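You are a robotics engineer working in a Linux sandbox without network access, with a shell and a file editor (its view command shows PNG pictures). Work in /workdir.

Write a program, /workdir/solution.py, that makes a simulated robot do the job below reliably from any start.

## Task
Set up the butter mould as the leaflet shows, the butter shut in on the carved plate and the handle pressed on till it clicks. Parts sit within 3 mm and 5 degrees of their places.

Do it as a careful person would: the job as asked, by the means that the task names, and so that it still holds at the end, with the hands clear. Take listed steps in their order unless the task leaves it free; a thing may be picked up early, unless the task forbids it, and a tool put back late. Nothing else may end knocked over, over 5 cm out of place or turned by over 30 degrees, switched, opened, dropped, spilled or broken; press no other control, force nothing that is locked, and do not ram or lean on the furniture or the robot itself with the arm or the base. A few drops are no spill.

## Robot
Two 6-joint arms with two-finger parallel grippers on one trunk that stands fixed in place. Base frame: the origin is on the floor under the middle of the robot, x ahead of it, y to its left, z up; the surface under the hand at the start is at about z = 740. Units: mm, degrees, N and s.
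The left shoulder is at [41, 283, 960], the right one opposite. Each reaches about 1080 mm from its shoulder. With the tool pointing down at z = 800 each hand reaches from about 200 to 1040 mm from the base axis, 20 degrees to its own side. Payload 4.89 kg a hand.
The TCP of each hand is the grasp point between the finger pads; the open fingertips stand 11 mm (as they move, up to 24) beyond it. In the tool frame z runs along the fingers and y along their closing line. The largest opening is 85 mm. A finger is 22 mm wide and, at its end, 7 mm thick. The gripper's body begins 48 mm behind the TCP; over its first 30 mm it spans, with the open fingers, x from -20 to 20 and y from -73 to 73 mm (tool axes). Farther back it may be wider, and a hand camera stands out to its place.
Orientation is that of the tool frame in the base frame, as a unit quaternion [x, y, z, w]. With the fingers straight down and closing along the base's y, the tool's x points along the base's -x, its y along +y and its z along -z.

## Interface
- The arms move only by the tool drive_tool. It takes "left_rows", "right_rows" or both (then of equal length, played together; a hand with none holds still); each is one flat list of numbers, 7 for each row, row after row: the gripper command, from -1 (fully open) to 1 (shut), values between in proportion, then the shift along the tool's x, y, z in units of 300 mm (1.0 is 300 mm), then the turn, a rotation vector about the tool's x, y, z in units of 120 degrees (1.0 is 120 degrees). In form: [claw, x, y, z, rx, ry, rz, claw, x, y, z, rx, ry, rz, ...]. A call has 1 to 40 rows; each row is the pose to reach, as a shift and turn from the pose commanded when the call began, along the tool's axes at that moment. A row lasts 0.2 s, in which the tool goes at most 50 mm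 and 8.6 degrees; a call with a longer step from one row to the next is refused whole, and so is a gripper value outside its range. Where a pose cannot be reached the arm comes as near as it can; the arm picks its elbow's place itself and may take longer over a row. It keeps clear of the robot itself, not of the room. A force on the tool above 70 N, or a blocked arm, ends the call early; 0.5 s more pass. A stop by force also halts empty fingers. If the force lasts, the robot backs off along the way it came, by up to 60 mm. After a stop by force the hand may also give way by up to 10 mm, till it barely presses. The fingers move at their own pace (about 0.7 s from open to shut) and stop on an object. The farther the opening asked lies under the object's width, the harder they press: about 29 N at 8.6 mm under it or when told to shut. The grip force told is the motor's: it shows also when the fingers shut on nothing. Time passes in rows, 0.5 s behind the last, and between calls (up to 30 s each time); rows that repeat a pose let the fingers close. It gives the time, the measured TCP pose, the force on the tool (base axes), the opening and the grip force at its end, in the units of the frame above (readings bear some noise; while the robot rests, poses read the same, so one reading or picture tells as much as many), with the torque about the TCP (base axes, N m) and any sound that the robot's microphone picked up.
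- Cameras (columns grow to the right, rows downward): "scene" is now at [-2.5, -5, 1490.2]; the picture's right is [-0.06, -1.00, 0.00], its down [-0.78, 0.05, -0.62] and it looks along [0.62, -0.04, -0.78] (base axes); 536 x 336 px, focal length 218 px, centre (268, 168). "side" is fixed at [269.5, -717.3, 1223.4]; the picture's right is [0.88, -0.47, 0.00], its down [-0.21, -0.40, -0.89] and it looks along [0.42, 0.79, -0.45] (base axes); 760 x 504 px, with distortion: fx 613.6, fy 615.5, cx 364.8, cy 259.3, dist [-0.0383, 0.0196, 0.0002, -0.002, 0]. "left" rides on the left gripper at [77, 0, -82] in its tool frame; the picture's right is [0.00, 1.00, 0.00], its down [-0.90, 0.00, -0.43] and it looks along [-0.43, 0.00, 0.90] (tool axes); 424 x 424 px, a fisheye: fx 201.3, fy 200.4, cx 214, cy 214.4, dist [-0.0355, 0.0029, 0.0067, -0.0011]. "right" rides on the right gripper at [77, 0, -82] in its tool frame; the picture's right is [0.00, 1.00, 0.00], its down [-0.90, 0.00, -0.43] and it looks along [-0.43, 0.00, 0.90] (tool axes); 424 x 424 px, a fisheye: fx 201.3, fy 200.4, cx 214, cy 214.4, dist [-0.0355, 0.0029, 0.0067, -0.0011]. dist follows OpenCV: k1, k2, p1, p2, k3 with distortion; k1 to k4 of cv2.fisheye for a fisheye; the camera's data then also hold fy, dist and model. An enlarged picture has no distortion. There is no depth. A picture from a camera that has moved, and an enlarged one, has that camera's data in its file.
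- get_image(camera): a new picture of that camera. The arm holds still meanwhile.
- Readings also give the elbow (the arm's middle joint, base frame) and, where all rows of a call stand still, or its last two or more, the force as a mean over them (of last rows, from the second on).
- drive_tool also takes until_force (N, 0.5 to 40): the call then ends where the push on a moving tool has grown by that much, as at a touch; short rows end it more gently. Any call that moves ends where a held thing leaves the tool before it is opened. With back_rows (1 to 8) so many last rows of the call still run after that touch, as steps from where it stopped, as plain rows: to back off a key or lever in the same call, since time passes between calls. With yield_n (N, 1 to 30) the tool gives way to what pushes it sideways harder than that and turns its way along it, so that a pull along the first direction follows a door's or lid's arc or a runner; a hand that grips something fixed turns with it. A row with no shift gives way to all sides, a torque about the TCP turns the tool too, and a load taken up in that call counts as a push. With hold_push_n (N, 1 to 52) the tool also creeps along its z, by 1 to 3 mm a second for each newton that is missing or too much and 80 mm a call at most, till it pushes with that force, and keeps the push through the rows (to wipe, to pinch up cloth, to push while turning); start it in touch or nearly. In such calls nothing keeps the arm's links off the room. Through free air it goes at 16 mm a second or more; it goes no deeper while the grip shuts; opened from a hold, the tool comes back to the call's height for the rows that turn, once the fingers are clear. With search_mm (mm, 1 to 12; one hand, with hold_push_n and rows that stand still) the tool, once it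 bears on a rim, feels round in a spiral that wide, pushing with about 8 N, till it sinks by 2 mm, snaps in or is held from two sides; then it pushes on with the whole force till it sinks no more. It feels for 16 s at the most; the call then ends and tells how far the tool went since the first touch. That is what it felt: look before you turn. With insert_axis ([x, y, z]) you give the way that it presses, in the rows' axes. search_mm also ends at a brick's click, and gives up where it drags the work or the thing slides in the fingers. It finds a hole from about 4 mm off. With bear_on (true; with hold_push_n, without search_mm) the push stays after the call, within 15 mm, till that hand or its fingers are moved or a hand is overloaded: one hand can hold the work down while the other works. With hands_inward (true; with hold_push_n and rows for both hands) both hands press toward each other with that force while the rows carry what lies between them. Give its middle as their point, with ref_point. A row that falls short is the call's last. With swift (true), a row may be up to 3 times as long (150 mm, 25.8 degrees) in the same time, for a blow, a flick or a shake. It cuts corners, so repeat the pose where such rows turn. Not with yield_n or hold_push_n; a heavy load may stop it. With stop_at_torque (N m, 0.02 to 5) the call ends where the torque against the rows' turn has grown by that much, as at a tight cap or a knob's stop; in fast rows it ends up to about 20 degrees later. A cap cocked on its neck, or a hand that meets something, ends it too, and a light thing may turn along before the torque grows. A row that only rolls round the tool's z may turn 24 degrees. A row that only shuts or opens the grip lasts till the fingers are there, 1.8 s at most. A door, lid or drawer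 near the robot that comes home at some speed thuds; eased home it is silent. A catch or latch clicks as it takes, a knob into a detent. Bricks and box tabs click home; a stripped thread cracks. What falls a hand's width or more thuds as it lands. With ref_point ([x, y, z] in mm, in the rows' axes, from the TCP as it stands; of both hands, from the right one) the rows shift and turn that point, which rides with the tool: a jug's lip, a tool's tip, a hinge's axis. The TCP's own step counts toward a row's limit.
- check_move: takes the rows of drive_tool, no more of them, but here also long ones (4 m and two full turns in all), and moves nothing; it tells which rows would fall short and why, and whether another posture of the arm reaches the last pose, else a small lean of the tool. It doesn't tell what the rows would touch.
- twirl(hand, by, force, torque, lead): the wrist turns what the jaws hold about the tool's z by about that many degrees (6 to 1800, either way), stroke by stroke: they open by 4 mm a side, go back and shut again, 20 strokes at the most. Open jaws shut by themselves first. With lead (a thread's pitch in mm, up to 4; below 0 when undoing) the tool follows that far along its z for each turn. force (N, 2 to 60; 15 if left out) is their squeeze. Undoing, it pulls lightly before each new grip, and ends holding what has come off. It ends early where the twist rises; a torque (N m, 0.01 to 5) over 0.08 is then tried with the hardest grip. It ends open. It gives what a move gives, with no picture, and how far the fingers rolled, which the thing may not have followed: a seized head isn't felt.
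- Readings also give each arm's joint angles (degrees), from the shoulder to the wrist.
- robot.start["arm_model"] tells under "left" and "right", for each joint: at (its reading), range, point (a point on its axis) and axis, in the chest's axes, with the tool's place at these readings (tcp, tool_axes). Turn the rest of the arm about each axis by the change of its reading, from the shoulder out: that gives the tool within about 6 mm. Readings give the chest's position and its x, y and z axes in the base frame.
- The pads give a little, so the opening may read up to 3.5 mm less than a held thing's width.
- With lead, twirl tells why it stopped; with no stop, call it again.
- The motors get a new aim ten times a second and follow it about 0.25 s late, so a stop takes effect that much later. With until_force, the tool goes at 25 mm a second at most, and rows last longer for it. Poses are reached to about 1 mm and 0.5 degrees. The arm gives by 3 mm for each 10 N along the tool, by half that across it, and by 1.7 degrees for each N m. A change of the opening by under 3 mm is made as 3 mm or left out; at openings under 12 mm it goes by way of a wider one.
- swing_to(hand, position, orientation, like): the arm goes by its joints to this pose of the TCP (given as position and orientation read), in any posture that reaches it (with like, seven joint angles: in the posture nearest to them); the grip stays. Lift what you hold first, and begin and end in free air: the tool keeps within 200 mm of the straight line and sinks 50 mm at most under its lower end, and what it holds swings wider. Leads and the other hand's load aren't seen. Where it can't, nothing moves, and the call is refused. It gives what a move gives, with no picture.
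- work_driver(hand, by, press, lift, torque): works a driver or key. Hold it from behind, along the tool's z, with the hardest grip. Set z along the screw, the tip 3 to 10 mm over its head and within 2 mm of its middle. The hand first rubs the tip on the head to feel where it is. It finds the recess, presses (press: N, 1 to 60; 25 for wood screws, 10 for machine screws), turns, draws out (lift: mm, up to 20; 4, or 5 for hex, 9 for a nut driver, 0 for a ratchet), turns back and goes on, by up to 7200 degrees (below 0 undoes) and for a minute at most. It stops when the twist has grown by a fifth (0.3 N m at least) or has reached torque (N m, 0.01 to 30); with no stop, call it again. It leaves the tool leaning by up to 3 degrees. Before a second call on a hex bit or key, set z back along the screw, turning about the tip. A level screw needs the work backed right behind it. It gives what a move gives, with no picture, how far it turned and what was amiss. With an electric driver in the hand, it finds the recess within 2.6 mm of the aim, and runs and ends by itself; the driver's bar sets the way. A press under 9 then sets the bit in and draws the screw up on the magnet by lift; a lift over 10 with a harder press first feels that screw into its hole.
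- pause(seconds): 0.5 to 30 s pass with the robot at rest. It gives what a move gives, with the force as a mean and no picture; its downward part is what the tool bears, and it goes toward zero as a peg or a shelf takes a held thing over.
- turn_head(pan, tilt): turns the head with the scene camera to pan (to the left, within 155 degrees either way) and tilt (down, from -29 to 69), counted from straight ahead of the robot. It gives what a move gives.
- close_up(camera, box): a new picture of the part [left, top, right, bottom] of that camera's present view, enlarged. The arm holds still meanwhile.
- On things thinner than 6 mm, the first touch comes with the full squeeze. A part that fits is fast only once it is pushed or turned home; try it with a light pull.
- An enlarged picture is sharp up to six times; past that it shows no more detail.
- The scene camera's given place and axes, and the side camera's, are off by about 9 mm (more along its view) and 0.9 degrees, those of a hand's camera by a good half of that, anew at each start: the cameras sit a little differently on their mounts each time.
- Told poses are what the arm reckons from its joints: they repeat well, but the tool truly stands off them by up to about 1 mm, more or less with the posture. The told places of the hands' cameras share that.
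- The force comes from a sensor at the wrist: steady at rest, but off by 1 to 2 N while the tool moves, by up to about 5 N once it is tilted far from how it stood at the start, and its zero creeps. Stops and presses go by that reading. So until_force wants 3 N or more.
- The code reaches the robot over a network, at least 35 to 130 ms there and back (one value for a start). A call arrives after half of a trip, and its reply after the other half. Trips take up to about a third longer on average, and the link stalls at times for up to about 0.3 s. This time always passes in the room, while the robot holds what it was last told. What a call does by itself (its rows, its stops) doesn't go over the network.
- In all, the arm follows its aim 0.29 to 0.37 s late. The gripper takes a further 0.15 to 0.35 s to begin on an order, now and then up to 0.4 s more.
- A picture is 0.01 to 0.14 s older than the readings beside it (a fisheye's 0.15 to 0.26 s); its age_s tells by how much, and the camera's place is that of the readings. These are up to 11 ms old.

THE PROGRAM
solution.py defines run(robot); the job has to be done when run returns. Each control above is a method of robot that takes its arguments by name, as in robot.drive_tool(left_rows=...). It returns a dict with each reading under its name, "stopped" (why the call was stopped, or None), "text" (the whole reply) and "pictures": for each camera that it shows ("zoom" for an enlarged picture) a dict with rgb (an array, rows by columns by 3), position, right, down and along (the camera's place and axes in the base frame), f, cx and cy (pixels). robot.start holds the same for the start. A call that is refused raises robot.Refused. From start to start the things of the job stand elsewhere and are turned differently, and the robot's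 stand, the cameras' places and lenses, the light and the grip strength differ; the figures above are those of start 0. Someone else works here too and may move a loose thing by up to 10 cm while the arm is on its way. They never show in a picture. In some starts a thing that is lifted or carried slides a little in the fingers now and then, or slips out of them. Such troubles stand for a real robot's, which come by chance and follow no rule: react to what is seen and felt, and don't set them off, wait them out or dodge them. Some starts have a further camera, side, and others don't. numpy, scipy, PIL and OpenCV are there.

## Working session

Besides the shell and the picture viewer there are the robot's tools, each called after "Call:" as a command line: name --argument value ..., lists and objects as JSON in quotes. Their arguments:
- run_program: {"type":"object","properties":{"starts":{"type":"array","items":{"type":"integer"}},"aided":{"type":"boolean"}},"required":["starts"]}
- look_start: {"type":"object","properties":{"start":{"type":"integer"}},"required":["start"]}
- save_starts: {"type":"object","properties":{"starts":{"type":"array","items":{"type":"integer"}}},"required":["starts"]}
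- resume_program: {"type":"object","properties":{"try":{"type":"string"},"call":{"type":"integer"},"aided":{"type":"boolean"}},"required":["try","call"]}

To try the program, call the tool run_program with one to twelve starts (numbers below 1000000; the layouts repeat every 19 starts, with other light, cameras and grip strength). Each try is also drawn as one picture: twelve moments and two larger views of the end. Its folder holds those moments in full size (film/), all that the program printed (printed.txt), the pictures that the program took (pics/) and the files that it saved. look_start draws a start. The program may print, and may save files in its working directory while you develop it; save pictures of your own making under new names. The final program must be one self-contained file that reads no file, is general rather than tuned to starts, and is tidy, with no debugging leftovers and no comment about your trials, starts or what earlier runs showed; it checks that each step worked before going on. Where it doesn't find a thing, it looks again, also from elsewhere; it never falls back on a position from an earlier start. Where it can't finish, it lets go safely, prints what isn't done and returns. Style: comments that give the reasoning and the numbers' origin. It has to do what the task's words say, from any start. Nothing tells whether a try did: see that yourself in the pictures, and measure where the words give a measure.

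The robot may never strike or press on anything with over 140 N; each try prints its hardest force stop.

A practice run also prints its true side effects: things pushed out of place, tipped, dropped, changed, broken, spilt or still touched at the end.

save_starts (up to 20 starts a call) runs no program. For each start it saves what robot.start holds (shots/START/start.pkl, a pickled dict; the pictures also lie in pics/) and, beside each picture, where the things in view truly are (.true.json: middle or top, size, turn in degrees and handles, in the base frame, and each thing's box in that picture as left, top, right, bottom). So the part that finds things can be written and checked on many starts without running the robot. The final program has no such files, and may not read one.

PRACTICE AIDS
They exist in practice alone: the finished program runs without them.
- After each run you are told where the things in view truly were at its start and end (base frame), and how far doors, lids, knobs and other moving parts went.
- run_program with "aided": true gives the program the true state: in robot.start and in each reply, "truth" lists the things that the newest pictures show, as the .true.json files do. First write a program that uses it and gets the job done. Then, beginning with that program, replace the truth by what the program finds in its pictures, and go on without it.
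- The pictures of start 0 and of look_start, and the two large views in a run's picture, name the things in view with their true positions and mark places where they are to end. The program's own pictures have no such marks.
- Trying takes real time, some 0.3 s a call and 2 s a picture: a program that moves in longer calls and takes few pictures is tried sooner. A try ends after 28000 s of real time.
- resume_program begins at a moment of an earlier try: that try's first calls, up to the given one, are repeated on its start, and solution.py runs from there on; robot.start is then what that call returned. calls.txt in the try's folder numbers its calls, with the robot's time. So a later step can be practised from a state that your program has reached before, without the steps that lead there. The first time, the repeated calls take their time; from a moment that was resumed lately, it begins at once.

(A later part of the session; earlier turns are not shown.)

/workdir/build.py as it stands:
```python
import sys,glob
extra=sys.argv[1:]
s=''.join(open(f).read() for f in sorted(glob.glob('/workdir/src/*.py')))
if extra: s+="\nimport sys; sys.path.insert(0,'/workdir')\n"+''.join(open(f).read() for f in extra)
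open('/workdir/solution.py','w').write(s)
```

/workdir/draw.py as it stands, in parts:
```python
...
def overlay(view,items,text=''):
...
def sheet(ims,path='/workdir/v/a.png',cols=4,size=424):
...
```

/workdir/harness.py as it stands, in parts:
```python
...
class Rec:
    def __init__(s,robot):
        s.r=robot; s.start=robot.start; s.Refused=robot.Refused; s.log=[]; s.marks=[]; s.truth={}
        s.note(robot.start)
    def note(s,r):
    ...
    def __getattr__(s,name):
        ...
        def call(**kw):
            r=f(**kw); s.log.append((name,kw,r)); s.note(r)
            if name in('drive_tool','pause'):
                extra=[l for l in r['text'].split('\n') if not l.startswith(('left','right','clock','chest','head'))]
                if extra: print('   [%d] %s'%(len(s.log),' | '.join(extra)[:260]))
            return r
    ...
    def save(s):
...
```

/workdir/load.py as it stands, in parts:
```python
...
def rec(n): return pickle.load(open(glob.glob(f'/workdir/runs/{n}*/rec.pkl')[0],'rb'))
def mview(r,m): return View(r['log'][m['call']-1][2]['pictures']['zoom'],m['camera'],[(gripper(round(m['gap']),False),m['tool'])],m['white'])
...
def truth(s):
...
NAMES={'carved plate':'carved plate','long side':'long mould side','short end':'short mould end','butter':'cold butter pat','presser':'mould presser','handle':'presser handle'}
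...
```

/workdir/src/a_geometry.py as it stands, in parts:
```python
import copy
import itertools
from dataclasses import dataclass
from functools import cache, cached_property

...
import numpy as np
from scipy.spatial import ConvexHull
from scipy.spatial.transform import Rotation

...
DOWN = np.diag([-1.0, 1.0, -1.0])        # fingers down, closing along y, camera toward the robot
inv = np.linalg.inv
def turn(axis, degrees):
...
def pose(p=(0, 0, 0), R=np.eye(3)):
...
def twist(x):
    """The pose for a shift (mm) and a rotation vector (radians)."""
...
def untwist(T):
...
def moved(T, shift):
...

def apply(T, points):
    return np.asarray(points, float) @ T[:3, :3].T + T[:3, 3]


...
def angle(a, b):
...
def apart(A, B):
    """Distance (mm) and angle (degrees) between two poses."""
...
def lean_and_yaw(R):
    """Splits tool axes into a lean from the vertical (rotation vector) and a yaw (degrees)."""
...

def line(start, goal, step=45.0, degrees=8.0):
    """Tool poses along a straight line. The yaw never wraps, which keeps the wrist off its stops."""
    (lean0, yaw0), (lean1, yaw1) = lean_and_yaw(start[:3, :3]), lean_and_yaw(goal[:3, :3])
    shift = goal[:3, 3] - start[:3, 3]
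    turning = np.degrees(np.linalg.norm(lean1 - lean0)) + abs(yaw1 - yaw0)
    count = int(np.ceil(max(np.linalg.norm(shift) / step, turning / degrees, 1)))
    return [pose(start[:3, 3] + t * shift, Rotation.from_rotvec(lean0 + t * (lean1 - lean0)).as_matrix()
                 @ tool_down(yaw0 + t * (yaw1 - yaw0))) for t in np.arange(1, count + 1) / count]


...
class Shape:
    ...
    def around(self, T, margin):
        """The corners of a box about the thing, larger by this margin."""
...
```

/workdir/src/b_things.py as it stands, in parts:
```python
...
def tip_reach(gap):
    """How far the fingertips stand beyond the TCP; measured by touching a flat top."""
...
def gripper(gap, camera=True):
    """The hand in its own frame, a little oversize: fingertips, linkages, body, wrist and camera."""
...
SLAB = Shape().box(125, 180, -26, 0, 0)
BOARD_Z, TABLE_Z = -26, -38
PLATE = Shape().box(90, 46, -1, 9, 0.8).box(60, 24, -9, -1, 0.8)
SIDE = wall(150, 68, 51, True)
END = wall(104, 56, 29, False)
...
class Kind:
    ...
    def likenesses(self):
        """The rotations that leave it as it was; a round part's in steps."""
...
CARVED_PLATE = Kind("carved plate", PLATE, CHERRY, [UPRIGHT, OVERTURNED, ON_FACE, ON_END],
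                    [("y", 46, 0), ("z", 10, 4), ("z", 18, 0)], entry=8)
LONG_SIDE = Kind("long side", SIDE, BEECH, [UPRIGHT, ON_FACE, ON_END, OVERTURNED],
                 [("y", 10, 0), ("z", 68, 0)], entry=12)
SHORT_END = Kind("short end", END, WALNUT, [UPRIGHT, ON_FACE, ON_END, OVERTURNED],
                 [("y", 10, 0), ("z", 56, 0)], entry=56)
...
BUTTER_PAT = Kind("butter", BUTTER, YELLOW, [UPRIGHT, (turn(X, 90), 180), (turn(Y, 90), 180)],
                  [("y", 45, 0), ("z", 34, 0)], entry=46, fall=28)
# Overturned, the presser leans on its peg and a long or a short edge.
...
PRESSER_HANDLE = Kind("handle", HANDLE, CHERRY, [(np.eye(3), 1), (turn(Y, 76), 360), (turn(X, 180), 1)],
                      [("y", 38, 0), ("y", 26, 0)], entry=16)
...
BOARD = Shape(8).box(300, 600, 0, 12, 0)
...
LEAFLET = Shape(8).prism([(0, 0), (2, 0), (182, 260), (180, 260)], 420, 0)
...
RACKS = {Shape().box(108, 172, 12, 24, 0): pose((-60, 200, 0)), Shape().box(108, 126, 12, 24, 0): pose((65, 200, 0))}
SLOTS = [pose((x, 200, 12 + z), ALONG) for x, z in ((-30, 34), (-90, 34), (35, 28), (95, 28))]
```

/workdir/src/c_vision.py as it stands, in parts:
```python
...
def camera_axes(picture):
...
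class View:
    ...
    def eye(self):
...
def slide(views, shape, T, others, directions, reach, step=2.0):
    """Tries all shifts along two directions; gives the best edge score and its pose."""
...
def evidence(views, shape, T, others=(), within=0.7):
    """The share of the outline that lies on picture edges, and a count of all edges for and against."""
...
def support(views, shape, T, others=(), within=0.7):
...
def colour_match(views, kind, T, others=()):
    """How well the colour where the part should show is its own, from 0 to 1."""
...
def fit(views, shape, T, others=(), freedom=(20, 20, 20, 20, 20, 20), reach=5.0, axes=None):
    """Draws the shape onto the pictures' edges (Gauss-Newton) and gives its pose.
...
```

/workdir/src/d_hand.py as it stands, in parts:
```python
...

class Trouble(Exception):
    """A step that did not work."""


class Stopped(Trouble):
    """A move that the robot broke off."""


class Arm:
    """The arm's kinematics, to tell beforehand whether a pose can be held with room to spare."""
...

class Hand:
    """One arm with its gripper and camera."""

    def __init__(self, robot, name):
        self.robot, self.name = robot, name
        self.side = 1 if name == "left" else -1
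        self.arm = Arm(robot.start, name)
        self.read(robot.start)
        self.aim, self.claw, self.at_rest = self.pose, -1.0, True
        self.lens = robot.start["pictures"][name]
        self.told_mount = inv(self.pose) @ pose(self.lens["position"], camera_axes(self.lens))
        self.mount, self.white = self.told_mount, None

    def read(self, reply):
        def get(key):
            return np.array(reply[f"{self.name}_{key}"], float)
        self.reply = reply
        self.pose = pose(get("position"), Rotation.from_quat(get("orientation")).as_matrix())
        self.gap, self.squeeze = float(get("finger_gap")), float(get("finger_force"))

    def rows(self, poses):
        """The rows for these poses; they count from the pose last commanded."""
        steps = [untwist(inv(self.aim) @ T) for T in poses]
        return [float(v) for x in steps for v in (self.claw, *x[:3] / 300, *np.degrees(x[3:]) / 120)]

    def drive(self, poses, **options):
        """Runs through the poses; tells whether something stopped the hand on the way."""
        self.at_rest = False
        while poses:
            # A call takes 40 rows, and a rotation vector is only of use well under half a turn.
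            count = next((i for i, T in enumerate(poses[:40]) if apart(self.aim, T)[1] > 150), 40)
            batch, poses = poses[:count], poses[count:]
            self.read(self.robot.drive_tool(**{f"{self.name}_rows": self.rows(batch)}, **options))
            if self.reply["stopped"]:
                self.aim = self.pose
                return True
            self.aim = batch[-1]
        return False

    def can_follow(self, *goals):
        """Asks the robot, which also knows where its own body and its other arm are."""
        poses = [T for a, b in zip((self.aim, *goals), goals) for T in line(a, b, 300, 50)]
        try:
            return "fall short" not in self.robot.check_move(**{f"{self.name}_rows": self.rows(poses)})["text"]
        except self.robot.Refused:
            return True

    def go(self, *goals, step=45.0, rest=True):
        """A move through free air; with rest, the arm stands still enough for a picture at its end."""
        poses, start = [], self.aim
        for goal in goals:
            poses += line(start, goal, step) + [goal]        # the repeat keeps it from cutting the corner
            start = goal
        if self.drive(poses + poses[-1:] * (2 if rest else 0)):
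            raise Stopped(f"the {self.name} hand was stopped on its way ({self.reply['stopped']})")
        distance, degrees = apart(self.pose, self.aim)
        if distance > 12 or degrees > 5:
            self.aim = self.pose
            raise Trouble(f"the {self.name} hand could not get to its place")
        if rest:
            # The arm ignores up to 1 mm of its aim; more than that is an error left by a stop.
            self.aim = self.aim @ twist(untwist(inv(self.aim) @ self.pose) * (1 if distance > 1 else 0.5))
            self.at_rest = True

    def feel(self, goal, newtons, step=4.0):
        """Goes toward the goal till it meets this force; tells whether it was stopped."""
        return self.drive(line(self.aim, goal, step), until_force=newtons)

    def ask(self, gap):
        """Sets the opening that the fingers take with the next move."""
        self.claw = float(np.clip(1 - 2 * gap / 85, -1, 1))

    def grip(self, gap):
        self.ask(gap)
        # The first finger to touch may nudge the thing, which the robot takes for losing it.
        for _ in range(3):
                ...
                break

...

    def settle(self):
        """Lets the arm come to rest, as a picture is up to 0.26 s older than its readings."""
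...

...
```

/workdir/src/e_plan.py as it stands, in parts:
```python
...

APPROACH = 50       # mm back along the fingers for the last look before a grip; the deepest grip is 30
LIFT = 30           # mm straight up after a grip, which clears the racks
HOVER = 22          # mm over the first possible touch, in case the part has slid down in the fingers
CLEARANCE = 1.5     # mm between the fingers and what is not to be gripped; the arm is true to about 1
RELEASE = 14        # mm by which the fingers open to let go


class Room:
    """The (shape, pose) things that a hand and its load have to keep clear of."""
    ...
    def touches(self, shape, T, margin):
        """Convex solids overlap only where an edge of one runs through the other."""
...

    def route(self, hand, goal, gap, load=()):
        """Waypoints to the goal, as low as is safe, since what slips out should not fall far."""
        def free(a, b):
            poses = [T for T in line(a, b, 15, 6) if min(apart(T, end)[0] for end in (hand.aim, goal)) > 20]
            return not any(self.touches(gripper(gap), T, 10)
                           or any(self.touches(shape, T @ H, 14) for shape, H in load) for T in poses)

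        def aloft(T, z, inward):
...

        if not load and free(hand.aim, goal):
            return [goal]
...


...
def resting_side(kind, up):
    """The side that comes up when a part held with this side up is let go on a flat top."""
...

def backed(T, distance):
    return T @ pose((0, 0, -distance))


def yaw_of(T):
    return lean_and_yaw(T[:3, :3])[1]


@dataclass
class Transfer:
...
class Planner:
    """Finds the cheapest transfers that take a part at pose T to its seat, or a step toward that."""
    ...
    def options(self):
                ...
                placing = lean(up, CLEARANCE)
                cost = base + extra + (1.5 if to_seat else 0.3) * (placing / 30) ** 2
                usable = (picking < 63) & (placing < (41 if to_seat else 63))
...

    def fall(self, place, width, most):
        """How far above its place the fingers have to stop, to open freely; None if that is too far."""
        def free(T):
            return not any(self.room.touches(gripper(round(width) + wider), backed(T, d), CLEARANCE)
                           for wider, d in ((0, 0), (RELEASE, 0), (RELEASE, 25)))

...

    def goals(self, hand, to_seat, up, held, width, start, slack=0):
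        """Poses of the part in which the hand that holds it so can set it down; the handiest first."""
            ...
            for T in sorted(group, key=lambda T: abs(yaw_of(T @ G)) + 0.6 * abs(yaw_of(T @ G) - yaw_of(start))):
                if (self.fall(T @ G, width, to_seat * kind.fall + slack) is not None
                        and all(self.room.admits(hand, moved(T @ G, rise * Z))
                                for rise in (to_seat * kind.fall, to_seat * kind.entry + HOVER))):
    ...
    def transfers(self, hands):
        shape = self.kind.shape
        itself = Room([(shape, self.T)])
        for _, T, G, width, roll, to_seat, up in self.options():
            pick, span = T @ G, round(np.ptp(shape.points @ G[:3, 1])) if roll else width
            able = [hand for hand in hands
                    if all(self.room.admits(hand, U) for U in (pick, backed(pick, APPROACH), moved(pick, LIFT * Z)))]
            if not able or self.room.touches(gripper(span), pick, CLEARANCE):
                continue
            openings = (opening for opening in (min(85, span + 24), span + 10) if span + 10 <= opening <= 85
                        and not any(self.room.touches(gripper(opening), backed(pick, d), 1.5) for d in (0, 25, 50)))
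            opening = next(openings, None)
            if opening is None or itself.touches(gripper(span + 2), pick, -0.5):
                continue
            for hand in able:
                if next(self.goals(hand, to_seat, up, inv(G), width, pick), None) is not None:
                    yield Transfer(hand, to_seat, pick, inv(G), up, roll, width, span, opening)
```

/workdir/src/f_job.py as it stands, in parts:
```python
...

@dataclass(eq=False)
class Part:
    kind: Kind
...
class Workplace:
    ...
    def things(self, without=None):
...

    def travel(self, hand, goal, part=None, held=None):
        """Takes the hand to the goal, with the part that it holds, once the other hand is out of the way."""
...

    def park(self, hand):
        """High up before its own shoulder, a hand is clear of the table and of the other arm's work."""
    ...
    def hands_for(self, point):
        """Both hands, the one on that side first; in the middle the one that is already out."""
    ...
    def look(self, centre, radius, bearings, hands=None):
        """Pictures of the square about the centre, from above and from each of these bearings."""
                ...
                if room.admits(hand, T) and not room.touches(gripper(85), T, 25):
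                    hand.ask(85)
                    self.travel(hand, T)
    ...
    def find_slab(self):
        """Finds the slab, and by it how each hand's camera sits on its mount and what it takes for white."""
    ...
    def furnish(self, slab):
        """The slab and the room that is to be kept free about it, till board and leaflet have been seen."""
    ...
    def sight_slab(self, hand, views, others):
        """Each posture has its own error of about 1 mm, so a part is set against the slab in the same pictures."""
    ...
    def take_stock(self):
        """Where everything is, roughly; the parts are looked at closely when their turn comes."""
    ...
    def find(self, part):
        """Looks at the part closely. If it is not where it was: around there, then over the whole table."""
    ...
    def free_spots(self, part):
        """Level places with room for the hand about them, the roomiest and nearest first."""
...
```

```bash
cd /workdir && python3 - <<'E'
p='src/a_geometry.py'; s=open(p).read()
s=s.replace('import itertools\n','import itertools\nfrom contextlib import suppress\n').replace('from scipy.spatial import ConvexHull\n','from scipy.spatial import ConvexHull, cKDTree\n')
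open(p,'w').write(s)

p='src/b_things.py'; s=open(p).read()
s=s.replace('''BOARD_Z, TABLE_Z = -26, -38
''','''BOARD_Z, TABLE_Z = -26, -38
LEVELS = (TABLE_Z, BOARD_Z, BOARD_Z + 12, 0, 56)        # tops of table, board, racks, slab and walls
''')
open(p,'w').write(s)

p='src/e_plan.py'; s=open(p).read()
s=s.replace('''RELEASE = 14        # mm by which the fingers open to let go
''','''SLACK = 6           # mm that a part may be let go higher than planned, if it sits deeper in the fingers
''')
s=s.replace('''APPROACH = 50       # mm back along the fingers for the last look before a grip; the deepest grip is 30
''','')
s=s.replace("((0, 0), (RELEASE, 0), (RELEASE, 25)))","((0, 0), (RELEASE, 0), (RELEASE, 25), (RELEASE, APPROACH)))")
s=s.replace('''    def route(self, hand, goal, gap, load=()):
        """Waypoints to the goal, as low as is safe, since what slips out should not fall far."""
''','''    def route(self, hand, goal):
        """Waypoints to the goal, as low as is safe, since what slips out should not fall far."""
        fingers = gripper(round(max(hand.gap, hand.asked)))

''')
s=s.replace('''            return not any(self.touches(gripper(gap), T, 10)
                           or any(self.touches(shape, T @ H, 14) for shape, H in load) for T in poses)
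''','''            return not any(self.touches(fingers, T, 10)
                           or hand.load and self.touches(hand.load.kind.shape, T @ hand.held, 14) for T in poses)
''')
s=s.replace("if not load and free(hand.aim, goal):","if not hand.load and free(hand.aim, goal):")
open(p,'w').write(s)

p='src/d_hand.py'; s=open(p).read()
s=s.replace('''class Trouble(Exception):
    """A step that did not work."""


class Stopped(Trouble):
    """A move that the robot broke off."""
''','''APPROACH = 50       # mm back along the fingers before and after a grip; the deepest grip is 30
RELEASE = 14        # mm by which the fingers open to let go


class Trouble(Exception):
    """A step that did not work."""
''')
a=s.index('class Hand:'); b=s.index('    def settle(self):')
s=s[:a]+'''class Hand:
    """One arm with its gripper and camera."""

    def __init__(self, robot, name):
        self.robot, self.name = robot, name
        self.side = 1 if name == "left" else -1
        self.arm = Arm(robot.start, name)
        self.load, self.held = None, None            # the part in the fingers, and its pose in the tool's frame
        self.read(robot.start)
        self.aim, self.asked, self.at_rest = self.pose, 85, True
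        self.lens = robot.start["pictures"][name]
        self.told_mount = inv(self.pose) @ pose(self.lens["position"], camera_axes(self.lens))
        self.mount, self.white, self.slab = self.told_mount, None, None

    def read(self, reply):
        def get(key):
            return np.array(reply[f"{self.name}_{key}"], float)

        self.reply = reply
        self.pose = pose(get("position"), Rotation.from_quat(get("orientation")).as_matrix())
        self.gap, self.squeeze = float(get("finger_gap")), float(get("finger_force"))
        if reply.get("stopped"):
            self.aim = self.pose
        if self.load:
            self.load.T = self.pose @ self.held
            if not self.holds():
                part, self.load = self.load, None
                raise Trouble(f"the {part.kind.name} slipped out of the fingers")

    def holds(self):
        """Whether something is between the fingers; the thinnest part is 10 mm."""
        return self.gap > 5 and self.squeeze > 0.7

    def rows(self, poses):
        """The rows for these poses; they count from the pose last commanded."""
        claw = np.clip(1 - 2 * self.asked / 85, -1, 1)
        steps = [untwist(inv(self.aim) @ T) for T in poses]
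        return [float(v) for x in steps for v in (claw, *x[:3] / 300, *np.degrees(x[3:]) / 120)]

    def drive(self, poses, **options):
        """Runs through the poses; tells whether something stopped the hand on the way."""
        self.at_rest = False
        while poses:
            # A call takes 40 rows, and a rotation vector is only of use well under half a turn.
            count = next((i for i, T in enumerate(poses[:40]) if apart(self.aim, T)[1] > 150), 40)
            batch, poses = poses[:count], poses[count:]
            rows, self.aim = self.rows(batch), batch[-1]
            self.read(self.robot.drive_tool(**{f"{self.name}_rows": rows}, **options))
            if self.reply["stopped"]:
                return True
        return False

    def can_follow(self, *goals):
        """Asks the robot, which also knows where its own body and its other arm are."""
        poses = [T for a, b in zip((self.aim, *goals), goals) for T in line(a, b, 300, 50)]
        return "fall short" not in self.robot.check_move(**{f"{self.name}_rows": self.rows(poses)})["text"]

    def go(self, *goals, step=45.0, rest=True):
        """A move through free air; with rest, the arm stands still enough for a picture at its end."""
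        for retries in range(3, -1, -1):
            # The repeat of each goal keeps the arm from cutting the corner.
            legs = [line(a, b, step) + [b] for a, b in zip((self.aim, *goals), goals)]
            if not self.drive([T for leg in legs for T in leg] + [goals[-1]] * (2 if rest else 0)):
                break
            # The robot also reports a loss when the thing only shifts in the fingers.
            if not retries or "left the tool" not in self.reply["stopped"]:
                raise Trouble(f"the {self.name} hand was stopped on its way")
            goals = goals[np.argmin([min(sum(apart(self.pose, T)) for T in leg) for leg in legs]):]
        distance, degrees = apart(self.pose, self.aim)
        if distance > 12 or degrees > 5:
            raise Trouble(f"the {self.name} hand could not get to its place")
        if rest:
            # The arm ignores up to 1 mm of its aim; more than that is an error left by a stop.
            self.aim = self.aim @ twist(untwist(inv(self.aim) @ self.pose) * (1 if distance > 1 else 0.5))
            self.at_rest = True

    def feel(self, goal, newtons, step=4.0):
        """Goes toward the goal till it meets this force; tells whether it was stopped."""
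        return self.drive(line(self.aim, goal, step), until_force=newtons)

    def grip(self, gap):
        self.asked = gap
        # The first finger to touch may nudge the thing, which the robot takes for losing it.
        for _ in range(3):
            if not self.drive([self.aim]):
                break

    def grip_softly(self, width, span):
        """Butter pushes back with 1.4 N a mm and dents from 7 N on; 2.6 mm under its width hold it well.

        The fingers move in steps of 3 mm or more, so the last step is kept longer than that."""
        last = width - 2.6
        for gap in (span + 2, *np.arange(span - 2.6, last + 3, -3.2), last):
            self.grip(gap)
            if self.squeeze > 2.2:
                break

    def let_go(self):
        self.load = None
        self.grip(min(85, self.gap + RELEASE))
        self.go(backed(self.aim, APPROACH), step=20, rest=False)

'''+s[b:]
open(p,'w').write(s)

p='src/e_plan.py'; s=open(p).read()
s=s.replace('''def backed(T, distance):
    return T @ pose((0, 0, -distance))


def yaw_of(T):
    return lean_and_yaw(T[:3, :3])[1]


''','')
open(p,'w').write(s)
p='src/a_geometry.py'; s=open(p).read()
s=s.replace('''def apply(T, points):''','''def backed(tool, distance):
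    return tool @ pose((0, 0, -distance))


def apply(T, points):''')
s=s.replace('''def line(start, goal''','''def yaw_of(tool):
    return lean_and_yaw(tool[:3, :3])[1]


def line(start, goal''')
open(p,'w').write(s)

p='src/f_job.py'; s=open(p).read()
a=s.index('    def travel('); b=s.index('    def park(')
s=s[:a]+'''    def call_out(self, hand):
        """Only one hand is over the table at a time."""
        if self.busy not in (None, hand):
            self.park(self.busy)
        self.busy = hand

    def travel(self, hand, goal):
        self.call_out(hand)
        way = Room(self.things(hand.load)).route(hand, goal)
        hand.go(*way, step=25 if hand.load and hand.load.kind.soft else 45)

'''+s[b:]
s=s.replace("hand.ask(85)","hand.asked = 85")
s=s.replace('''@dataclass(eq=False)
class Part:''','''BEARINGS = (-35, 35)        # degrees; two views this far apart fix a part's height and tilt


@dataclass(eq=False)
class Part:''')
open(p,'w').write(s)
E
cat > src/g_work.py <<'E'


# ---------------------------------------------------------------- the job

class Job(Workplace):
    """Puts the parts in their seats, in the leaflet's order."""

    clicked = False

    def seat_of(self, part):
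        """In the base frame. The presser has 1 mm of play, and the handle has to follow it."""
        if part.kind is PRESSER_HANDLE:
            presser = self.parts[self.parts.index(part) - 1]
            return moved(self.slab @ part.seat, (presser.T - self.slab @ presser.seat)[:3, 3] * (1, 1, 0))
        return self.slab @ part.seat

    def in_seat(self, part, higher=0.0):
        """Within the task's 3 mm and 5 degrees, less a little for what the pictures may be off."""
        error = inv(self.slab @ part.seat) @ part.T
        degrees = (angle(error[:3, 2], Z) if part.kind.round
                   else min(apart(error, pose(R=R))[1] for R in part.kind.likenesses()))
        return np.linalg.norm(error[:2, 3]) < 2.7 and -3 < error[2, 3] < 3 + higher and degrees < 4.5

    def planner(self, part):
        return Planner(part.kind, part.T, self.seat_of(part), Room(self.things(part)), self.free_spots(part))

    def plan(self, part):
        for transfer in itertools.islice(self.planner(part).transfers(self.hands_for(part.T[:3, 3])), 40):
            self.call_out(transfer.hand)
            if transfer.hand.can_follow(backed(transfer.pick, APPROACH), transfer.pick):
                return transfer
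        raise Trouble(f"there is no way to take the {part.kind.name}")

    # ---- taking

    def pick_up(self, part, transfer):
        hand, kind, others = transfer.hand, part.kind, self.things(part)
        hand.asked = transfer.opening
        self.travel(hand, backed(transfer.pick, APPROACH))
        # The last look is by the hand that grips, and shows whether the part has been moved meanwhile.
        views = [hand.view(kind.shape.around(part.T, 10))]
        T = fit(views, kind.shape, part.T, others, (2, 2, 1, 1, 1, 0.01 if kind.round else 1.5), 4, np.eye(3))
        if support(views, kind.shape, T, others) < 0.5 or colour_match(views, kind, T, others) < 0.4:
            raise Trouble(f"the {kind.name} is no longer where it was")
        part.T, pick = T, T @ inv(transfer.held)
        if hand.drive([backed(pick, d) for d in range(APPROACH - 5, -1, -5)], until_force=8):
            if apart(hand.pose, pick)[0] > 3:
                raise Trouble(f"the fingers met something on their way to the {kind.name}")
            hand.go(backed(hand.aim, 3), rest=False)
        if kind.soft:
            hand.grip_softly(transfer.width, transfer.span)
        else:
            hand.grip(0)
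        if not hand.holds() or not transfer.width - 4.5 < hand.gap < transfer.span + 3:
            raise Trouble(f"the fingers did not close on the {kind.name} as they should")
        hand.load, hand.held = part, transfer.held
        hand.go(moved(hand.aim, LIFT * Z), step=12)
        self.sight_load(hand, transfer.roll)

    def sight_load(self, hand, roll=0):
        """Finds how the part sits in the fingers. Between the pads it can only slide and turn in their plane,
        unless they met it askew by this roll, which their squeeze may have undone."""
        part = hand.load
        shape, others = part.kind.shape, self.things(part)
        views = [hand.view(shape.around(hand.pose @ hand.held, 15))]
        tool, (place, R) = hand.pose, (hand.held[:3, 3], hand.held[:3, :3])
        starts = (tool @ pose(R=turn(Y, pitch)) @ pose(place, turn(X, share * roll) @ R)
                  for pitch in (0, -8, 8, -18, 18) for share in ((0, 0.5, 1) if roll else (0,)))
        slid = sorted((slide(views, shape, T, others, tool[:3, [0, 2]].T, 14) for T in starts), key=lambda s: -s[0])
        freedom = (5, 0.7, 5, 1, 6, 1) if abs(R[1]).max() > 0.997 and not roll else (5, 3, 5, 8, 6, 3)
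        fits = [fit(views, shape, T, others, freedom, 3, tool[:3, :3])
                for T in (tool @ hand.held, *(T for _, T in slid[:3]))]
        T = max(fits, key=lambda T: evidence(views, shape, T, others)[1])
        if support(views, shape, T, others) < 0.45:
            raise Trouble(f"the {part.kind.name} is not in the fingers as it was")
        part.T, hand.held = T, inv(tool) @ T

    # ---- setting down

    def carry(self, hand, to_seat, up):
        """Takes the load to over its seat or a free spot, and gives the pose that it is to have there."""
        kind = hand.load.kind
        goal = next(self.planner(hand.load).goals(hand, to_seat, up, hand.held, hand.gap, hand.aim, SLACK), None)
        if goal is None:
            raise Trouble(f"the {kind.name} can't be set down as it is held")
        self.travel(hand, moved(goal @ inv(hand.held), (to_seat * kind.entry + HOVER) * Z))
        return goal

    def set_down(self, hand, up):
        """Sets the load on a free spot, with this side up."""
        part, goal = hand.load, self.carry(hand, False, up)
        with suppress(Trouble):
            self.sight_load(hand)
        place = goal @ inv(hand.held)
        fall = self.planner(part).fall(place, hand.gap, 3 * SLACK) or 0
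        # Butter would be dented by a push that the wrist can feel, so it goes by sight alone.
        hand.feel(moved(place, (fall + (0.5 if part.kind.soft else -3)) * Z), 4, step=3)
        part.T = goal
        hand.let_go()

    def insert(self, hand, up):
        """Lowers the load into its seat by sight, and tries again from just above if it stops short."""
        part, kind = hand.load, hand.load.kind
        way_round = inv(self.seat_of(part)) @ self.carry(hand, True, up)

        def sight():
            """The tool's pose with the part in its seat."""
            self.sight_load(hand)
            self.sight_slab(hand, [hand.view(SLAB.around(self.slab, 6))], self.things())
            return self.seat_of(part) @ way_round @ inv(hand.held)

        place = sight()
        # Slots and chamfers catch a part from 2 mm off, so these nudges cover errors of twice that.
        for nudge in ((0, 0, 0), (0, 0, 0), (1.5, 1.5, 0), (-1.5, -1.5, 0), (1.5, -1.5, 0), (-1.5, 1.5, 0)):
            above = moved(place, (kind.entry + 6) * Z)
            hand.go(moved(hand.aim, max(0, above[2, 3] - hand.aim[2, 3]) * Z), above, step=15)
            place = moved(sight(), nudge)
            fall = self.planner(part).fall(place, hand.gap, kind.fall + SLACK)
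            if fall is None:
                break
            lowest = fall if kind.fall else -2.5
            heights = np.linspace(kind.entry + 3, lowest, int((kind.entry + 3 - lowest) / 3) + 2)
            # What ends up on the butter is only laid down; the rest is pushed home.
            hand.drive([moved(place, z * Z) for z in heights], until_force=4 if kind.fall or kind.round else 10)
            place = sight()
            if self.in_seat(part, higher=fall + 1.5 * kind.round):
                part.T = self.seat_of(part) @ way_round
                return hand.let_go()
        raise Trouble(f"the {kind.name} did not go into its seat")

    def recover(self):
        """After a trouble: sets down what is still held, and takes the hand back into free air."""
        hand = self.busy
        if hand is None:
            return
        with suppress(Trouble):
            if hand.load:
                hand.go(moved(hand.aim, HOVER * Z), step=15)
                self.set_down(hand, resting_side(hand.load.kind, hand.load.T[2, :3]))
                return
        with suppress(Trouble):
            if hand.load:
                hand.feel(moved(hand.aim, ((self.slab - hand.aim)[2, 3] + TABLE_Z) * Z), 4)
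        with suppress(Trouble):
            hand.let_go()

    # ---- the whole

    def put_in(self, part):
        """Looks, takes and sets down, till the part is seen in its seat. An overturned wall needs four rounds."""
        part.done = False
        for _ in range(12):
            self.find(part)
            # Before it clicks, the handle stands 1.5 mm higher on its peg.
            if self.in_seat(part, higher=1.5 * part.kind.round):
                part.done = True
                return
            try:
                transfer = self.plan(part)
                self.pick_up(part, transfer)
                (self.insert if transfer.to_seat else self.set_down)(transfer.hand, transfer.up)
            except Trouble as trouble:
                print(f"Looking again, as {trouble}.")
                self.recover()
        raise Trouble(f"the {part.kind.name} could not be put in its seat")

    def press(self, handle):
        """The click takes 17 N. Butter gives way to that slowly, so the press is a short one with shut fingers.

        The arm gives 3 mm for each 10 N and lags its aim, hence the depth that is asked."""
        above = pose(handle.T[:3, 3] + (21 + tip_reach(0) + 12) * Z, DOWN)
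        hand = self.hands_for(above[:3, 3])[0]
        hand.asked = 0
        self.travel(hand, above)
        for depth in (18, 21, 24):
            if not hand.feel(moved(above, -18 * Z), 3, step=2):
                break
            hand.settle()
            touch = moved(above, (hand.pose - above)[2, 3] * Z)
            hand.drive([moved(touch, -depth * Z)] * 2 + [moved(touch, Z)] * 3)
            self.clicked = "snap" in hand.reply["text"]
            hand.go(above, step=15)
            if self.clicked:
                return
        raise Trouble("the handle did not click")

    def astray(self):
        """The parts that are put in and in sight, but no longer in their seats."""
        views = self.look(apply(self.slab, (0, 0, 45)), 80, BEARINGS)
        self.sight_slab(self.busy, views, self.things())
        astray = []
        for part in self.parts:
            if part.done and part.kind not in (CARVED_PLATE, BUTTER_PAT):
                shape, others = part.kind.shape, self.things(part)
                part.T = fit(views, shape, part.T, others, (2, 2, 2, 2, 2, 2), 3)
                if support(views, shape, part.T, others) < 0.4 or not self.in_seat(part):
                    astray.append(part)
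        return astray

    def work(self):
        for hand in self.hands:
            self.park(hand)
        self.find_slab()
        self.take_stock()
        for part in self.parts:
            if part.kind is BUTTER_PAT:
                # This is the last moment at which a wall can still be put right.
                for wall in self.astray():
                    self.put_in(wall)
            self.put_in(part)
        self.press(self.parts[-1])
        for part in self.astray():
            part.done = False

    def finish(self):
        """Leaves the hands empty and clear, and tells what is not done."""
        if self.busy:
            if self.busy.load:
                self.recover()
            with suppress(Trouble):
                self.park(self.busy)
        undone = [f"the {part.kind.name} is not in its seat" for part in self.parts if not part.done]
        undone += [] if self.clicked else ["the handle is not pressed on"]
        print(f"Not done: {'; '.join(undone)}." if undone else "The mould is set up and the handle has clicked.")


def run(robot):
    job = Job(robot)
    try:
        job.work()
    except (Trouble, robot.Refused) as trouble:
        print(f"Stopping, as {trouble}.")
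    job.finish()
E
cat > devrun.py <<'E'
def eul(T): return np.r_[T[:3,3],Rotation.from_matrix(T[:3,:3]).as_euler('xyz',degrees=True)]
def fmt(T): return 'None' if T is None else '['+' '.join('%.1f'%v for v in eul(T))+']'
np.set_printoptions(precision=2,suppress=True,linewidth=200)
import time, traceback
_view=Hand.view
def view(self,*a,**k):
    v=_view(self,*a,**k); self.robot.marks.append(dict(tag=self.robot.tag,call=len(self.robot.log),camera=v.camera,tool=v.hand[0][1],gap=self.gap,white=self.white,name=self.name,held=self.held,
        parts=[None if p.T is None else p.T.copy() for p in JOB[0].parts],slab=JOB[0].slab)); return v
Hand.view=view
JOB=[]; LAST={}
def _log(job,*a):
    r=job.robot; print('%3d %5.0f'%(len(r.log),r.clock),*a)
def _wrap(name,after=None):
    f=getattr(Job,name)
    def g(self,*a,**k):
        old=self.robot.tag; self.robot.tag=old+'/'+name; t=time.process_time(); LAST.clear() if name in('inspect','sight_load','sight_slab') else 0
        try:
            out=f(self,*a,**k)
            if after: _log(self,name,after(self,out,*a),'cpu %.0f'%(time.process_time()-t))
            return out
        except Trouble as e:
            _log(self,name,'TROUBLE',e,dict(LAST)); raise
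        finally: self.robot.tag=old
    setattr(Job,name,g)
def _spy(name):
    f=globals()[name]
    def g(*a,**k):
        out=f(*a,**k); LAST[name[:3]]=round(float(out),2); return out
    globals()[name]=g
_spy('support'); _spy('colour_match')
def _rel(j,p): 
    if p.T is None: return 'None'
    e=inv(j.slab@p.seat)@p.T
    return 'seat'+fmt(e) if np.linalg.norm(e[:2,3])<25 else fmt(p.T)
_wrap('calibrate',lambda j,o,h:f'{h.name} {o} {fmt(inv(h.told_mount)@h.mount)} slab {fmt(j.slab)} white {h.white}')
def _stock(j,o):
    j.robot.marks.append(dict(tag='state',slab=j.slab,fixed=[j.fixed[BOARD],j.fixed[LEAFLET]]))
    return f'board {fmt(inv(j.slab)@j.fixed[BOARD])} leaflet {fmt(inv(j.slab)@j.fixed[LEAFLET])} '+' '.join(p.kind.name+fmt(p.T) for p in j.parts if p.kind not in(LONG_SIDE,SHORT_END))
_wrap('take_stock',_stock)
_wrap('inspect',lambda j,o,p,*a:f'{p.kind.name} {o} {_rel(j,p)} {dict(LAST)}')
_wrap('find')
_wrap('plan',lambda j,t,p:f'{t.hand.name} seat={t.to_seat} up={t.up} roll={t.roll} w={t.width} open={t.opening} lean={angle(t.pick[:3,2],-Z):.0f} yaw={yaw_of(t.pick):.0f} held={fmt(t.held)}')
_wrap('pick_up',lambda j,o,p,t:f'gap {t.hand.gap} {t.hand.squeeze} N')
_wrap('sight_load',lambda j,o,h,*a:f'held {fmt(h.held)} {_rel(j,h.load)} {dict(LAST)} F {h.reply[h.name+"_force"][2]} sq {h.squeeze}')
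_wrap('sight_slab',lambda j,o,h,*a:f'{fmt(inv(h.slab)@j.slab)} {dict(LAST)}' )
_wrap('insert',lambda *a:''); _wrap('set_down',lambda *a:''); _wrap('recover',lambda *a:''); _wrap('press',lambda j,*a:j.clicked)
_wrap('astray',lambda j,o:[p.kind.name for p in o]+[_rel(j,p) for p in j.parts if p.done])
_init=Job.__init__
def init(self,robot): JOB[:]=[self]; _init(self,robot)
Job.__init__=init
_run=run
def run(robot):
    import harness
    robot=harness.Rec(robot); robot.tag=''
    try: (globals().get('job') or _run)(robot)
    except Exception: print(traceback.format_exc())
    robot.save()
E
python3 - <<'E'
p='/workdir/harness.py'; s=open(p).read()
s=s.replace("s.truth={}","s.truth={}; s.clock=0").replace("s.note(r)\n            if","s.note(r); s.clock=r.get('clock',s.clock)\n            if")
s=s.replace("""                if extra: print('   [%d] %s'%(len(s.log),' | '.join(extra)[:260]))""","""                extra=[l.split('; the commanded')[0] for l in extra if 'changed by as much as was asked' not in l]
                if extra: print('   [%d] %s'%(len(s.log),' | '.join(extra)[:200]))""")
open(p,'w').write(s)
E
cat > t12.py <<'E'
# offline planner test on true layouts
exec(open('load.py').read())
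class R: pass
def true_pose(t,kind):
    return pose(t['centre'],turn(Z,t['yaw'])@turn(Y,t['tilt'] if kind.round else 0))
def mkjob(s):
    r=R(); r.start=pickle.load(open(f'shots/{s}/start.pkl','rb')); j=Job(r); tr=truth(s)
    j.furnish(pose(np.array(tr['grooved marble slab']['centre'])+13*Z))
    j.fixed.update({rack: j.fixed[BOARD] @ T for rack, T in RACKS.items()})
    for p,sl in zip(j.parts[1:5],SLOTS): p.T=j.fixed[BOARD]@sl
    for p in j.parts:
        if p.T is None: p.T=true_pose(tr[NAMES[p.kind.name]],p.kind)
    return j,tr
def solve(j,p,verbose=True):
    for k in range(5):
        t0=time.time(); pl=j.planner(p); t=next(pl.transfers(j.hands_for(p.T[:3,3])),None)
        if t is None: print('   ',p.kind.name,'NO PLAN',eul(p.T),round(time.time()-t0)); return
        g=next(pl.goals(t.hand,t.to_seat,t.up,t.held,t.width,t.pick)); pl_=g@inv(t.held)
        if verbose or not t.to_seat or angle(t.pick[:3,2],-Z)>10: print('   ',p.kind.name,t.hand.name,'seat' if t.to_seat else 'to %s up %s'%((g-j.slab)[:2,3].round(),t.up),'roll',t.roll,'w',t.width,t.opening,'lean %.0f>%.0f yaw %.0f>%.0f'%(angle(t.pick[:3,2],-Z),angle(pl_[:3,2],-Z),yaw_of(t.pick),yaw_of(pl_)),'held',t.held[:3,3].round(),'%.0fs'%(time.time()-t0))
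        p.T=g
        if t.to_seat: return
if __name__=='__main__':
  for s in map(int,sys.argv[2:]):
    j,tr=mkjob(s); print(s)
    for p in j.parts:
        solve(j,p,sys.argv[1]=='v'); p.T=j.slab@p.seat; p.done=True
E
python3 t12.py v 0 1
```

```text
0
    carved plate right seat roll 0 w 46 70 lean 0>0 yaw 73>90 held [-0.  0. 24.] 8s
    long side left seat roll 0 w 10 34 lean 0>0 yaw 90>90 held [ 0.  0. 28.] 4s
    long side left seat roll 0 w 10 34 lean 0>0 yaw 90>90 held [ 0.  0. 28.] 1s
    short end left seat roll 0 w 10 34 lean 0>0 yaw 90>0 held [ 0.  0. 22.] 2s
    short end left seat roll 0 w 10 34 lean 0>0 yaw 90>0 held [ 0.  0. 22.] 1s
    butter right seat roll 0 w 45 69 lean 0>0 yaw -90>-90 held [-0.  0. 26.] 10s
    presser right seat roll 0 w 46 70 lean 0>0 yaw 51>90 held [-0. -0. 14.] 7s
    handle right seat roll 0 w 38 62 lean 6>6 yaw -7>0 held [0. 0. 8.] 83s
1
    carved plate left seat roll 0 w 46 70 lean 0>0 yaw 39>90 held [ 0.  0. 24.] 3s
    long side left seat roll 0 w 10 34 lean 0>0 yaw 90>90 held [ 0.  0. 28.] 1s
    long side left seat roll 0 w 10 34 lean 0>0 yaw 90>90 held [ 0.  0. 28.] 1s
    short end left seat roll 0 w 10 34 lean 0>0 yaw 90>0 held [ 0.  0. 22.] 0s
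    short end left seat roll 0 w 10 34 lean 0>0 yaw 90>0 held [ 0.  0. 22.] 0s
    butter right seat roll 0 w 45 69 lean 0>0 yaw 11>90 held [ 0.  0. 26.] 3s
    presser right seat roll 0 w 46 70 lean 0>0 yaw -40>-90 held [ 0.  0. 14.] 4s
    handle right seat roll 0 w 38 62 lean 57>18 yaw 108>0 held [ 0.  0. 12.] 20s
```

```bash
cd /workdir && python3 - <<'E'
p='src/e_plan.py'; s=open(p).read()
a=s.index('    def fall(self'); b=s.index('    def goals(')
s=s[:a]+'''    def can_release(self, tool, width):
        return not any(self.room.touches(gripper(round(width) + wider), backed(tool, d), CLEARANCE)
                       for wider, d in ((RELEASE, 0), (0, 0), (RELEASE, 25), (RELEASE, APPROACH)))

    def fall(self, place, width, most):
        """How far above its place the tool has to stop for the fingers to open freely; None if too far."""
        return next((rise for rise in range(most + 1) if self.can_release(moved(place, rise * Z), width)), None)

'''+s[b:]
s=s.replace('''                if (self.fall(T @ G, width, to_seat * kind.fall + slack) is not None
''','''                if (self.can_release(moved(T @ G, (to_seat * kind.fall + slack) * Z), width)
''')
s=s.replace('''        itself = Room([(shape, self.T)])
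''','''        itself, fits_in_hand = Room([(shape, np.eye(4))]), {}
''')
s=s.replace('''            able = [hand for hand in hands
''','''            if G.tobytes() not in fits_in_hand:
                fits_in_hand[G.tobytes()] = not itself.touches(gripper(span + 2), G, -0.5)
            if not fits_in_hand[G.tobytes()] or self.room.touches(gripper(span), pick, CLEARANCE):
                continue
            able = [hand for hand in hands
''')
s=s.replace('''            if not able or self.room.touches(gripper(span), pick, CLEARANCE):
                continue
''','')
s=s.replace('''            opening = next(openings, None)
            if opening is None or itself.touches(gripper(span + 2), pick, -0.5):
                continue
            for hand in able:
''','''            opening = next(openings, None) if able else None
            for hand in able if opening else ():
''')
s=s.replace("cost = base + extra + (1.5 if to_seat else 0.3) * (placing / 30) ** 2","cost = base + extra + (1.2 if to_seat else 0.2) * (placing / 30) * (placing / 30 + 0.4)")
open(p,'w').write(s)
p='src/b_things.py'; s=open(p).read()
s=s.replace('entry=46, fall=28','entry=46, fall=29')
open(p,'w').write(s)
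E
(python3 t12.py q 0 1 2 3 4 5 6 7 8 9 > /tmp/a.txt &  python3 t12.py q 10 11 12 13 14 15 16 17 18 > /tmp/b.txt; wait); cat /tmp/a.txt /tmp/b.txt
```

```text
0
1
    handle right seat roll 0 w 38 62 lean 57>18 yaw 108>0 held [ 0.  0. 12.] 1s
2
    presser right to [-200. -200.] up [0. 0. 1.] roll 16 w 46 60 lean 16>16 yaw 0>-0 held [-27.  -0.  14.] 7s
3
4
5
    butter right seat roll 0 w 45 69 lean 12>12 yaw -91>-90 held [ 9.  0. 28.] 4s
6
7
8
    handle right to [-200. -230.] up [0. 0. 1.] roll 0 w 38 62 lean 28>48 yaw -104>-30 held [ 0. -0. 24.] 3s
9
10
11
12
13
    presser right seat roll 0 w 46 70 lean 12>12 yaw 71>90 held [-27.  -0.  22.] 10s
    handle right seat roll 0 w 38 62 lean 58>18 yaw -104>0 held [ 0.  0. 10.] 1s
14
    handle right to [-200. -230.] up [-0. -0. -1.] roll 0 w 26 50 lean 12>12 yaw -6>0 held [ 0.  0. 30.] 5s
    handle left to [-200. -230.] up [-0.97  0.    0.24] roll 0 w 26 50 lean 42>62 yaw 0>-150 held [ 9.  0. 28.] 1s
    handle right seat roll 0 w 38 62 lean 52>24 yaw 30>-0 held [-0. -0. 10.] 1s
15
16
    carved plate right seat roll 0 w 46 70 lean 12>12 yaw -99>-90 held [18.  0. 30.] 5s
17
18
    handle left to [-200.  160.] up [-0.97  0.    0.24] roll 0 w 26 50 lean 42>62 yaw -1>0 held [ 9.  0. 28.] 1s
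    handle right seat roll 0 w 38 62 lean 58>18 yaw 180>0 held [ 0.  0. 10.] 1s
```

```bash
cd /workdir && python3 build.py devrun.py && python3 -m pyflakes solution.py 2>/dev/null | head
```

```text
(no output)
```

Call:
run_program --starts '[0]'

```text
start 0: the program ran to its end; ended at 215 s after 86 calls; force stops 0; side effects: none; picture: runs/022_start0/film.png
truly, at the start (base frame, mm): carved plate middle [576.0, -236.0, 761.0], turned -107.0 degrees; long mould side middle [545.0, 150.0, 786.0], turned -90.0 degrees; short mould end middle [670.0, 150.0, 780.0], turned -90.0 degrees; long mould side middle [605.0, 150.0, 786.0], turned -90.0 degrees; short mould end middle [730.0, 150.0, 780.0], turned -90.0 degrees; cold butter pat middle [447.0, -267.0, 757.0], turned -90.0 degrees; mould presser middle [728.0, -9.0, 771.0], turned -129.0 degrees; presser handle middle [693.0, -252.0, 773.0], turned -82.0 degrees; grooved marble slab middle [585.0, -50.0, 765.0], turned -90.0 degrees; butter board middle [635.0, -50.0, 752.0], turned -90.0 degrees
truly, at the end (base frame, mm): carved plate middle [585.0, -50.0, 779.0], turned -90.0 degrees; long mould side middle [545.0, 150.0, 786.0], turned -90.0 degrees; short mould end middle [670.0, 150.0, 780.0], turned -90.0 degrees; long mould side middle [614.0, -50.0, 800.0], turned -90.0 degrees; short mould end middle [730.0, 150.0, 780.0], turned -90.0 degrees; cold butter pat middle [447.0, -267.0, 757.0], turned -90.0 degrees; mould presser middle [728.0, -9.0, 771.0], turned -129.0 degrees; presser handle middle [693.0, -252.0, 773.0], turned -82.0 degrees
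0.0 0.0 -38.0 0.0 0.0 0.0] carved plate[575.9 -236.4 760.4 0.3 1.5 72.6] butter[446.5 -267.2 756.4 1.1 0.4 89.9] presser[727.3 -9.9 770.9 5.7 -0.3 49.4] handle[691.6 -252.7 772.3 -1.9 -0.3 2.6] cpu 28
 39   104 inspect carved plate True [575.3 -236.3 761.4 -0.4 0.5 72.8] {'col': 0.88, 'sup': 1.0} cpu 8
 40   104 plan right seat=True up=[0. 0. 1.] roll=0 w=46 open=70 lean=1 yaw=73 held=[0.0 0.0 23.6 180.0 0.0 180.0] cpu 5
 46   126 sight_load held [-0.1 0.4 23.6 -179.9 0.0 179.7] [575.0 -236.4 791.7 -0.3 0.7 73.1] {'sup': 1.0} F -0.6 sq 28.6 cpu 0
 46   126 pick_up gap 46.4 28.6 N cpu 1
 48   130 sight_load held [-0.2 0.3 24.0 -180.0 0.1 179.9] seat[0.2 0.0 29.2 0.1 0.1 0.0] {'sup': 1.0} F -0.2 sq 28.7 cpu 0
 49   130 sight_slab [-0.3 0.3 -0.1 -0.0 0.0 0.0] {'sup': 1.0} cpu 0
 51   133 sight_load held [-0.1 0.3 23.8 -180.0 -0.1 179.8] seat[-0.1 -0.5 14.4 0.1 0.3 -0.1] {'sup': 1.0} F 0.2 sq 28.5 cpu 0
 52   133 sight_slab [-0.3 0.3 -0.1 -0.0 0.0 0.0] {'sup': 1.0} cpu 0
 55   137 sight_load held [-0.0 0.4 23.6 -179.9 -0.8 179.7] seat[-0.3 0.2 0.5 0.1 0.8 0.0] {'sup': 1.0} F 7.4 sq 29.6 cpu 0
 56   137 sight_slab [-0.3 0.1 0.0 -0.0 0.0 0.0] {'sup': 1.0} cpu 0
 58   141 insert  cpu 2
 62   150 sight_slab [-0.1 -0.2 0.2 0.0 0.0 0.1] {'sup': 0.98} cpu 0
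 62   150 inspect carved plate True seat[0.3 -0.2 -0.2 0.2 -0.3 -0.1] {'sup': 0.98} cpu 7
 67   167 inspect long side True [605.2 150.2 786.9 0.1 -0.1 89.8] {'col': 0.96, 'sup': 0.91} cpu 16
 68   167 plan left seat=True up=[0. 0. 1.] roll=0 w=10 open=34 lean=0 yaw=90 held=[0.0 0.0 27.9 180.0 0.0 180.0] cpu 2
 74   195 sight_load held [-3.0 0.2 22.2 180.0 5.7 -180.0] [604.9 153.1 822.5 0.3 -5.6 89.8] {'sup': 0.97} F -1.0 sq 29.1 cpu 0
 74   195 pick_up gap 10.1 29.1 N cpu 1
 76   199 sight_load held [-1.6 0.4 24.8 -179.7 3.1 -180.0] seat[-1.9 0.1 32.0 0.1 2.6 -0.2] {'sup': 0.96} F -0.4 sq 29.0 cpu 0
 77   199 sight_slab [-0.2 0.2 -0.1 0.0 -0.0 -0.0] {'sup': 1.0} cpu 0
 79   201 sight_load held [-6.5 0.2 9.8 -179.5 17.2 -179.8] seat[5.5 0.1 33.3 0.0 -14.2 -0.0] {'sup': 0.9} F -0.3 sq 28.6 cpu 0
 80   201 sight_slab [-0.2 0.2 -0.3 0.0 -0.0 0.0] {'sup': 1.0} cpu 0
Stopping, as row 1 steps farther than a row can; nothing moved.
 84   210 recover  cpu 0
Not done: the long side is not in its seat; the long side is not in its seat; the short end is not in its seat; the short end is not in its seat; the butter is not in its seat; the presser is not in its seat; the handle is not in its seat; the handle is not pressed on.
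```

```bash
cd /workdir && head -3 runs/022_start0/printed.txt | cut -c1-250; cat > t9.py <<'E'
exec(open('load.py').read())
r=rec('022_start0'); ims=[]
for m in r['marks']:
    if m.get('call') in (74,76,79):
        v=mview(r,m); T0=m['tool']@pose((0,0,27.9),turn(X,180)@turn(Z,180)); print(eul(T0))
        T=fit([v],SIDE,T0,(),(5,.7,5,1,6,1),3,m['tool'][:3,:3]); print(eul(inv(m['tool'])@T),evidence([v],SIDE,T))
        ims.append(overlay(v,[(SIDE,T,())]))
        T1=m['tool']@pose((-6.5,.2,9.8),Rotation.from_euler('xyz',(-179.5,17.2,-179.8),degrees=True).as_matrix()); print(evidence([v],SIDE,T1))
ims.append(overlay(v,[(SIDE,T1,())]))
sheet(ims)
E
python3 t9.py
```

```text
 11    24 calibrate right True [-1.5 2.0 -1.4 0.8 0.4 0.2] slab [584.9 -50.4 777.7 -0.0 0.0 -0.0] white [189. 187. 185.] cpu 1
 18    40 calibrate left True [2.5 6.5 -1.9 0.4 -0.3 0.2] slab [585.3 -50.1 778.9 -0.0 -0.0 -0.2] white [183. 185. 186.] cpu 0
 35    70 take_stock board [49.5 -0.2 -38.1 0.0 -0.0 0.0] leaflet [270.0 0.0 -38.0 0.0 0.0 0.0] carved plate[575.9 -236.4 760.4 0.3 1.5 72.6] butter[446.5 -267.2 756.4 1.1 0.4 89.9] presser[727.3 -9.9 770.9 5.7 -0.3 49.4] handle[691.6 -252.7 772.3 -1
[605.06 150.04 816.8    0.28   0.13  89.83]
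[  -0.03    0.26   27.28 -179.86    0.17 -179.86] (np.float64(0.9424420232358186), np.float64(40.798962116241455))
(np.float64(0.8166666666666667), np.float64(41.30000013113022))
[614.11 -54.46 828.94  -0.23   5.68  89.85]
[  -0.17    0.33   27.74 -179.71    0.33 -179.9 ] (np.float64(1.0), np.float64(46.30000001192093))
(np.float64(0.85), np.float64(44.70000010728836))
[614.31 -51.87 816.24  -0.43   3.02  89.87]
[  -0.25    0.18   26.96 -179.89    0.44 -179.79] (np.float64(0.9787234042553191), np.float64(44.60000002384186))
(np.float64(0.8666666666666667), np.float64(46.40000009536743))
```

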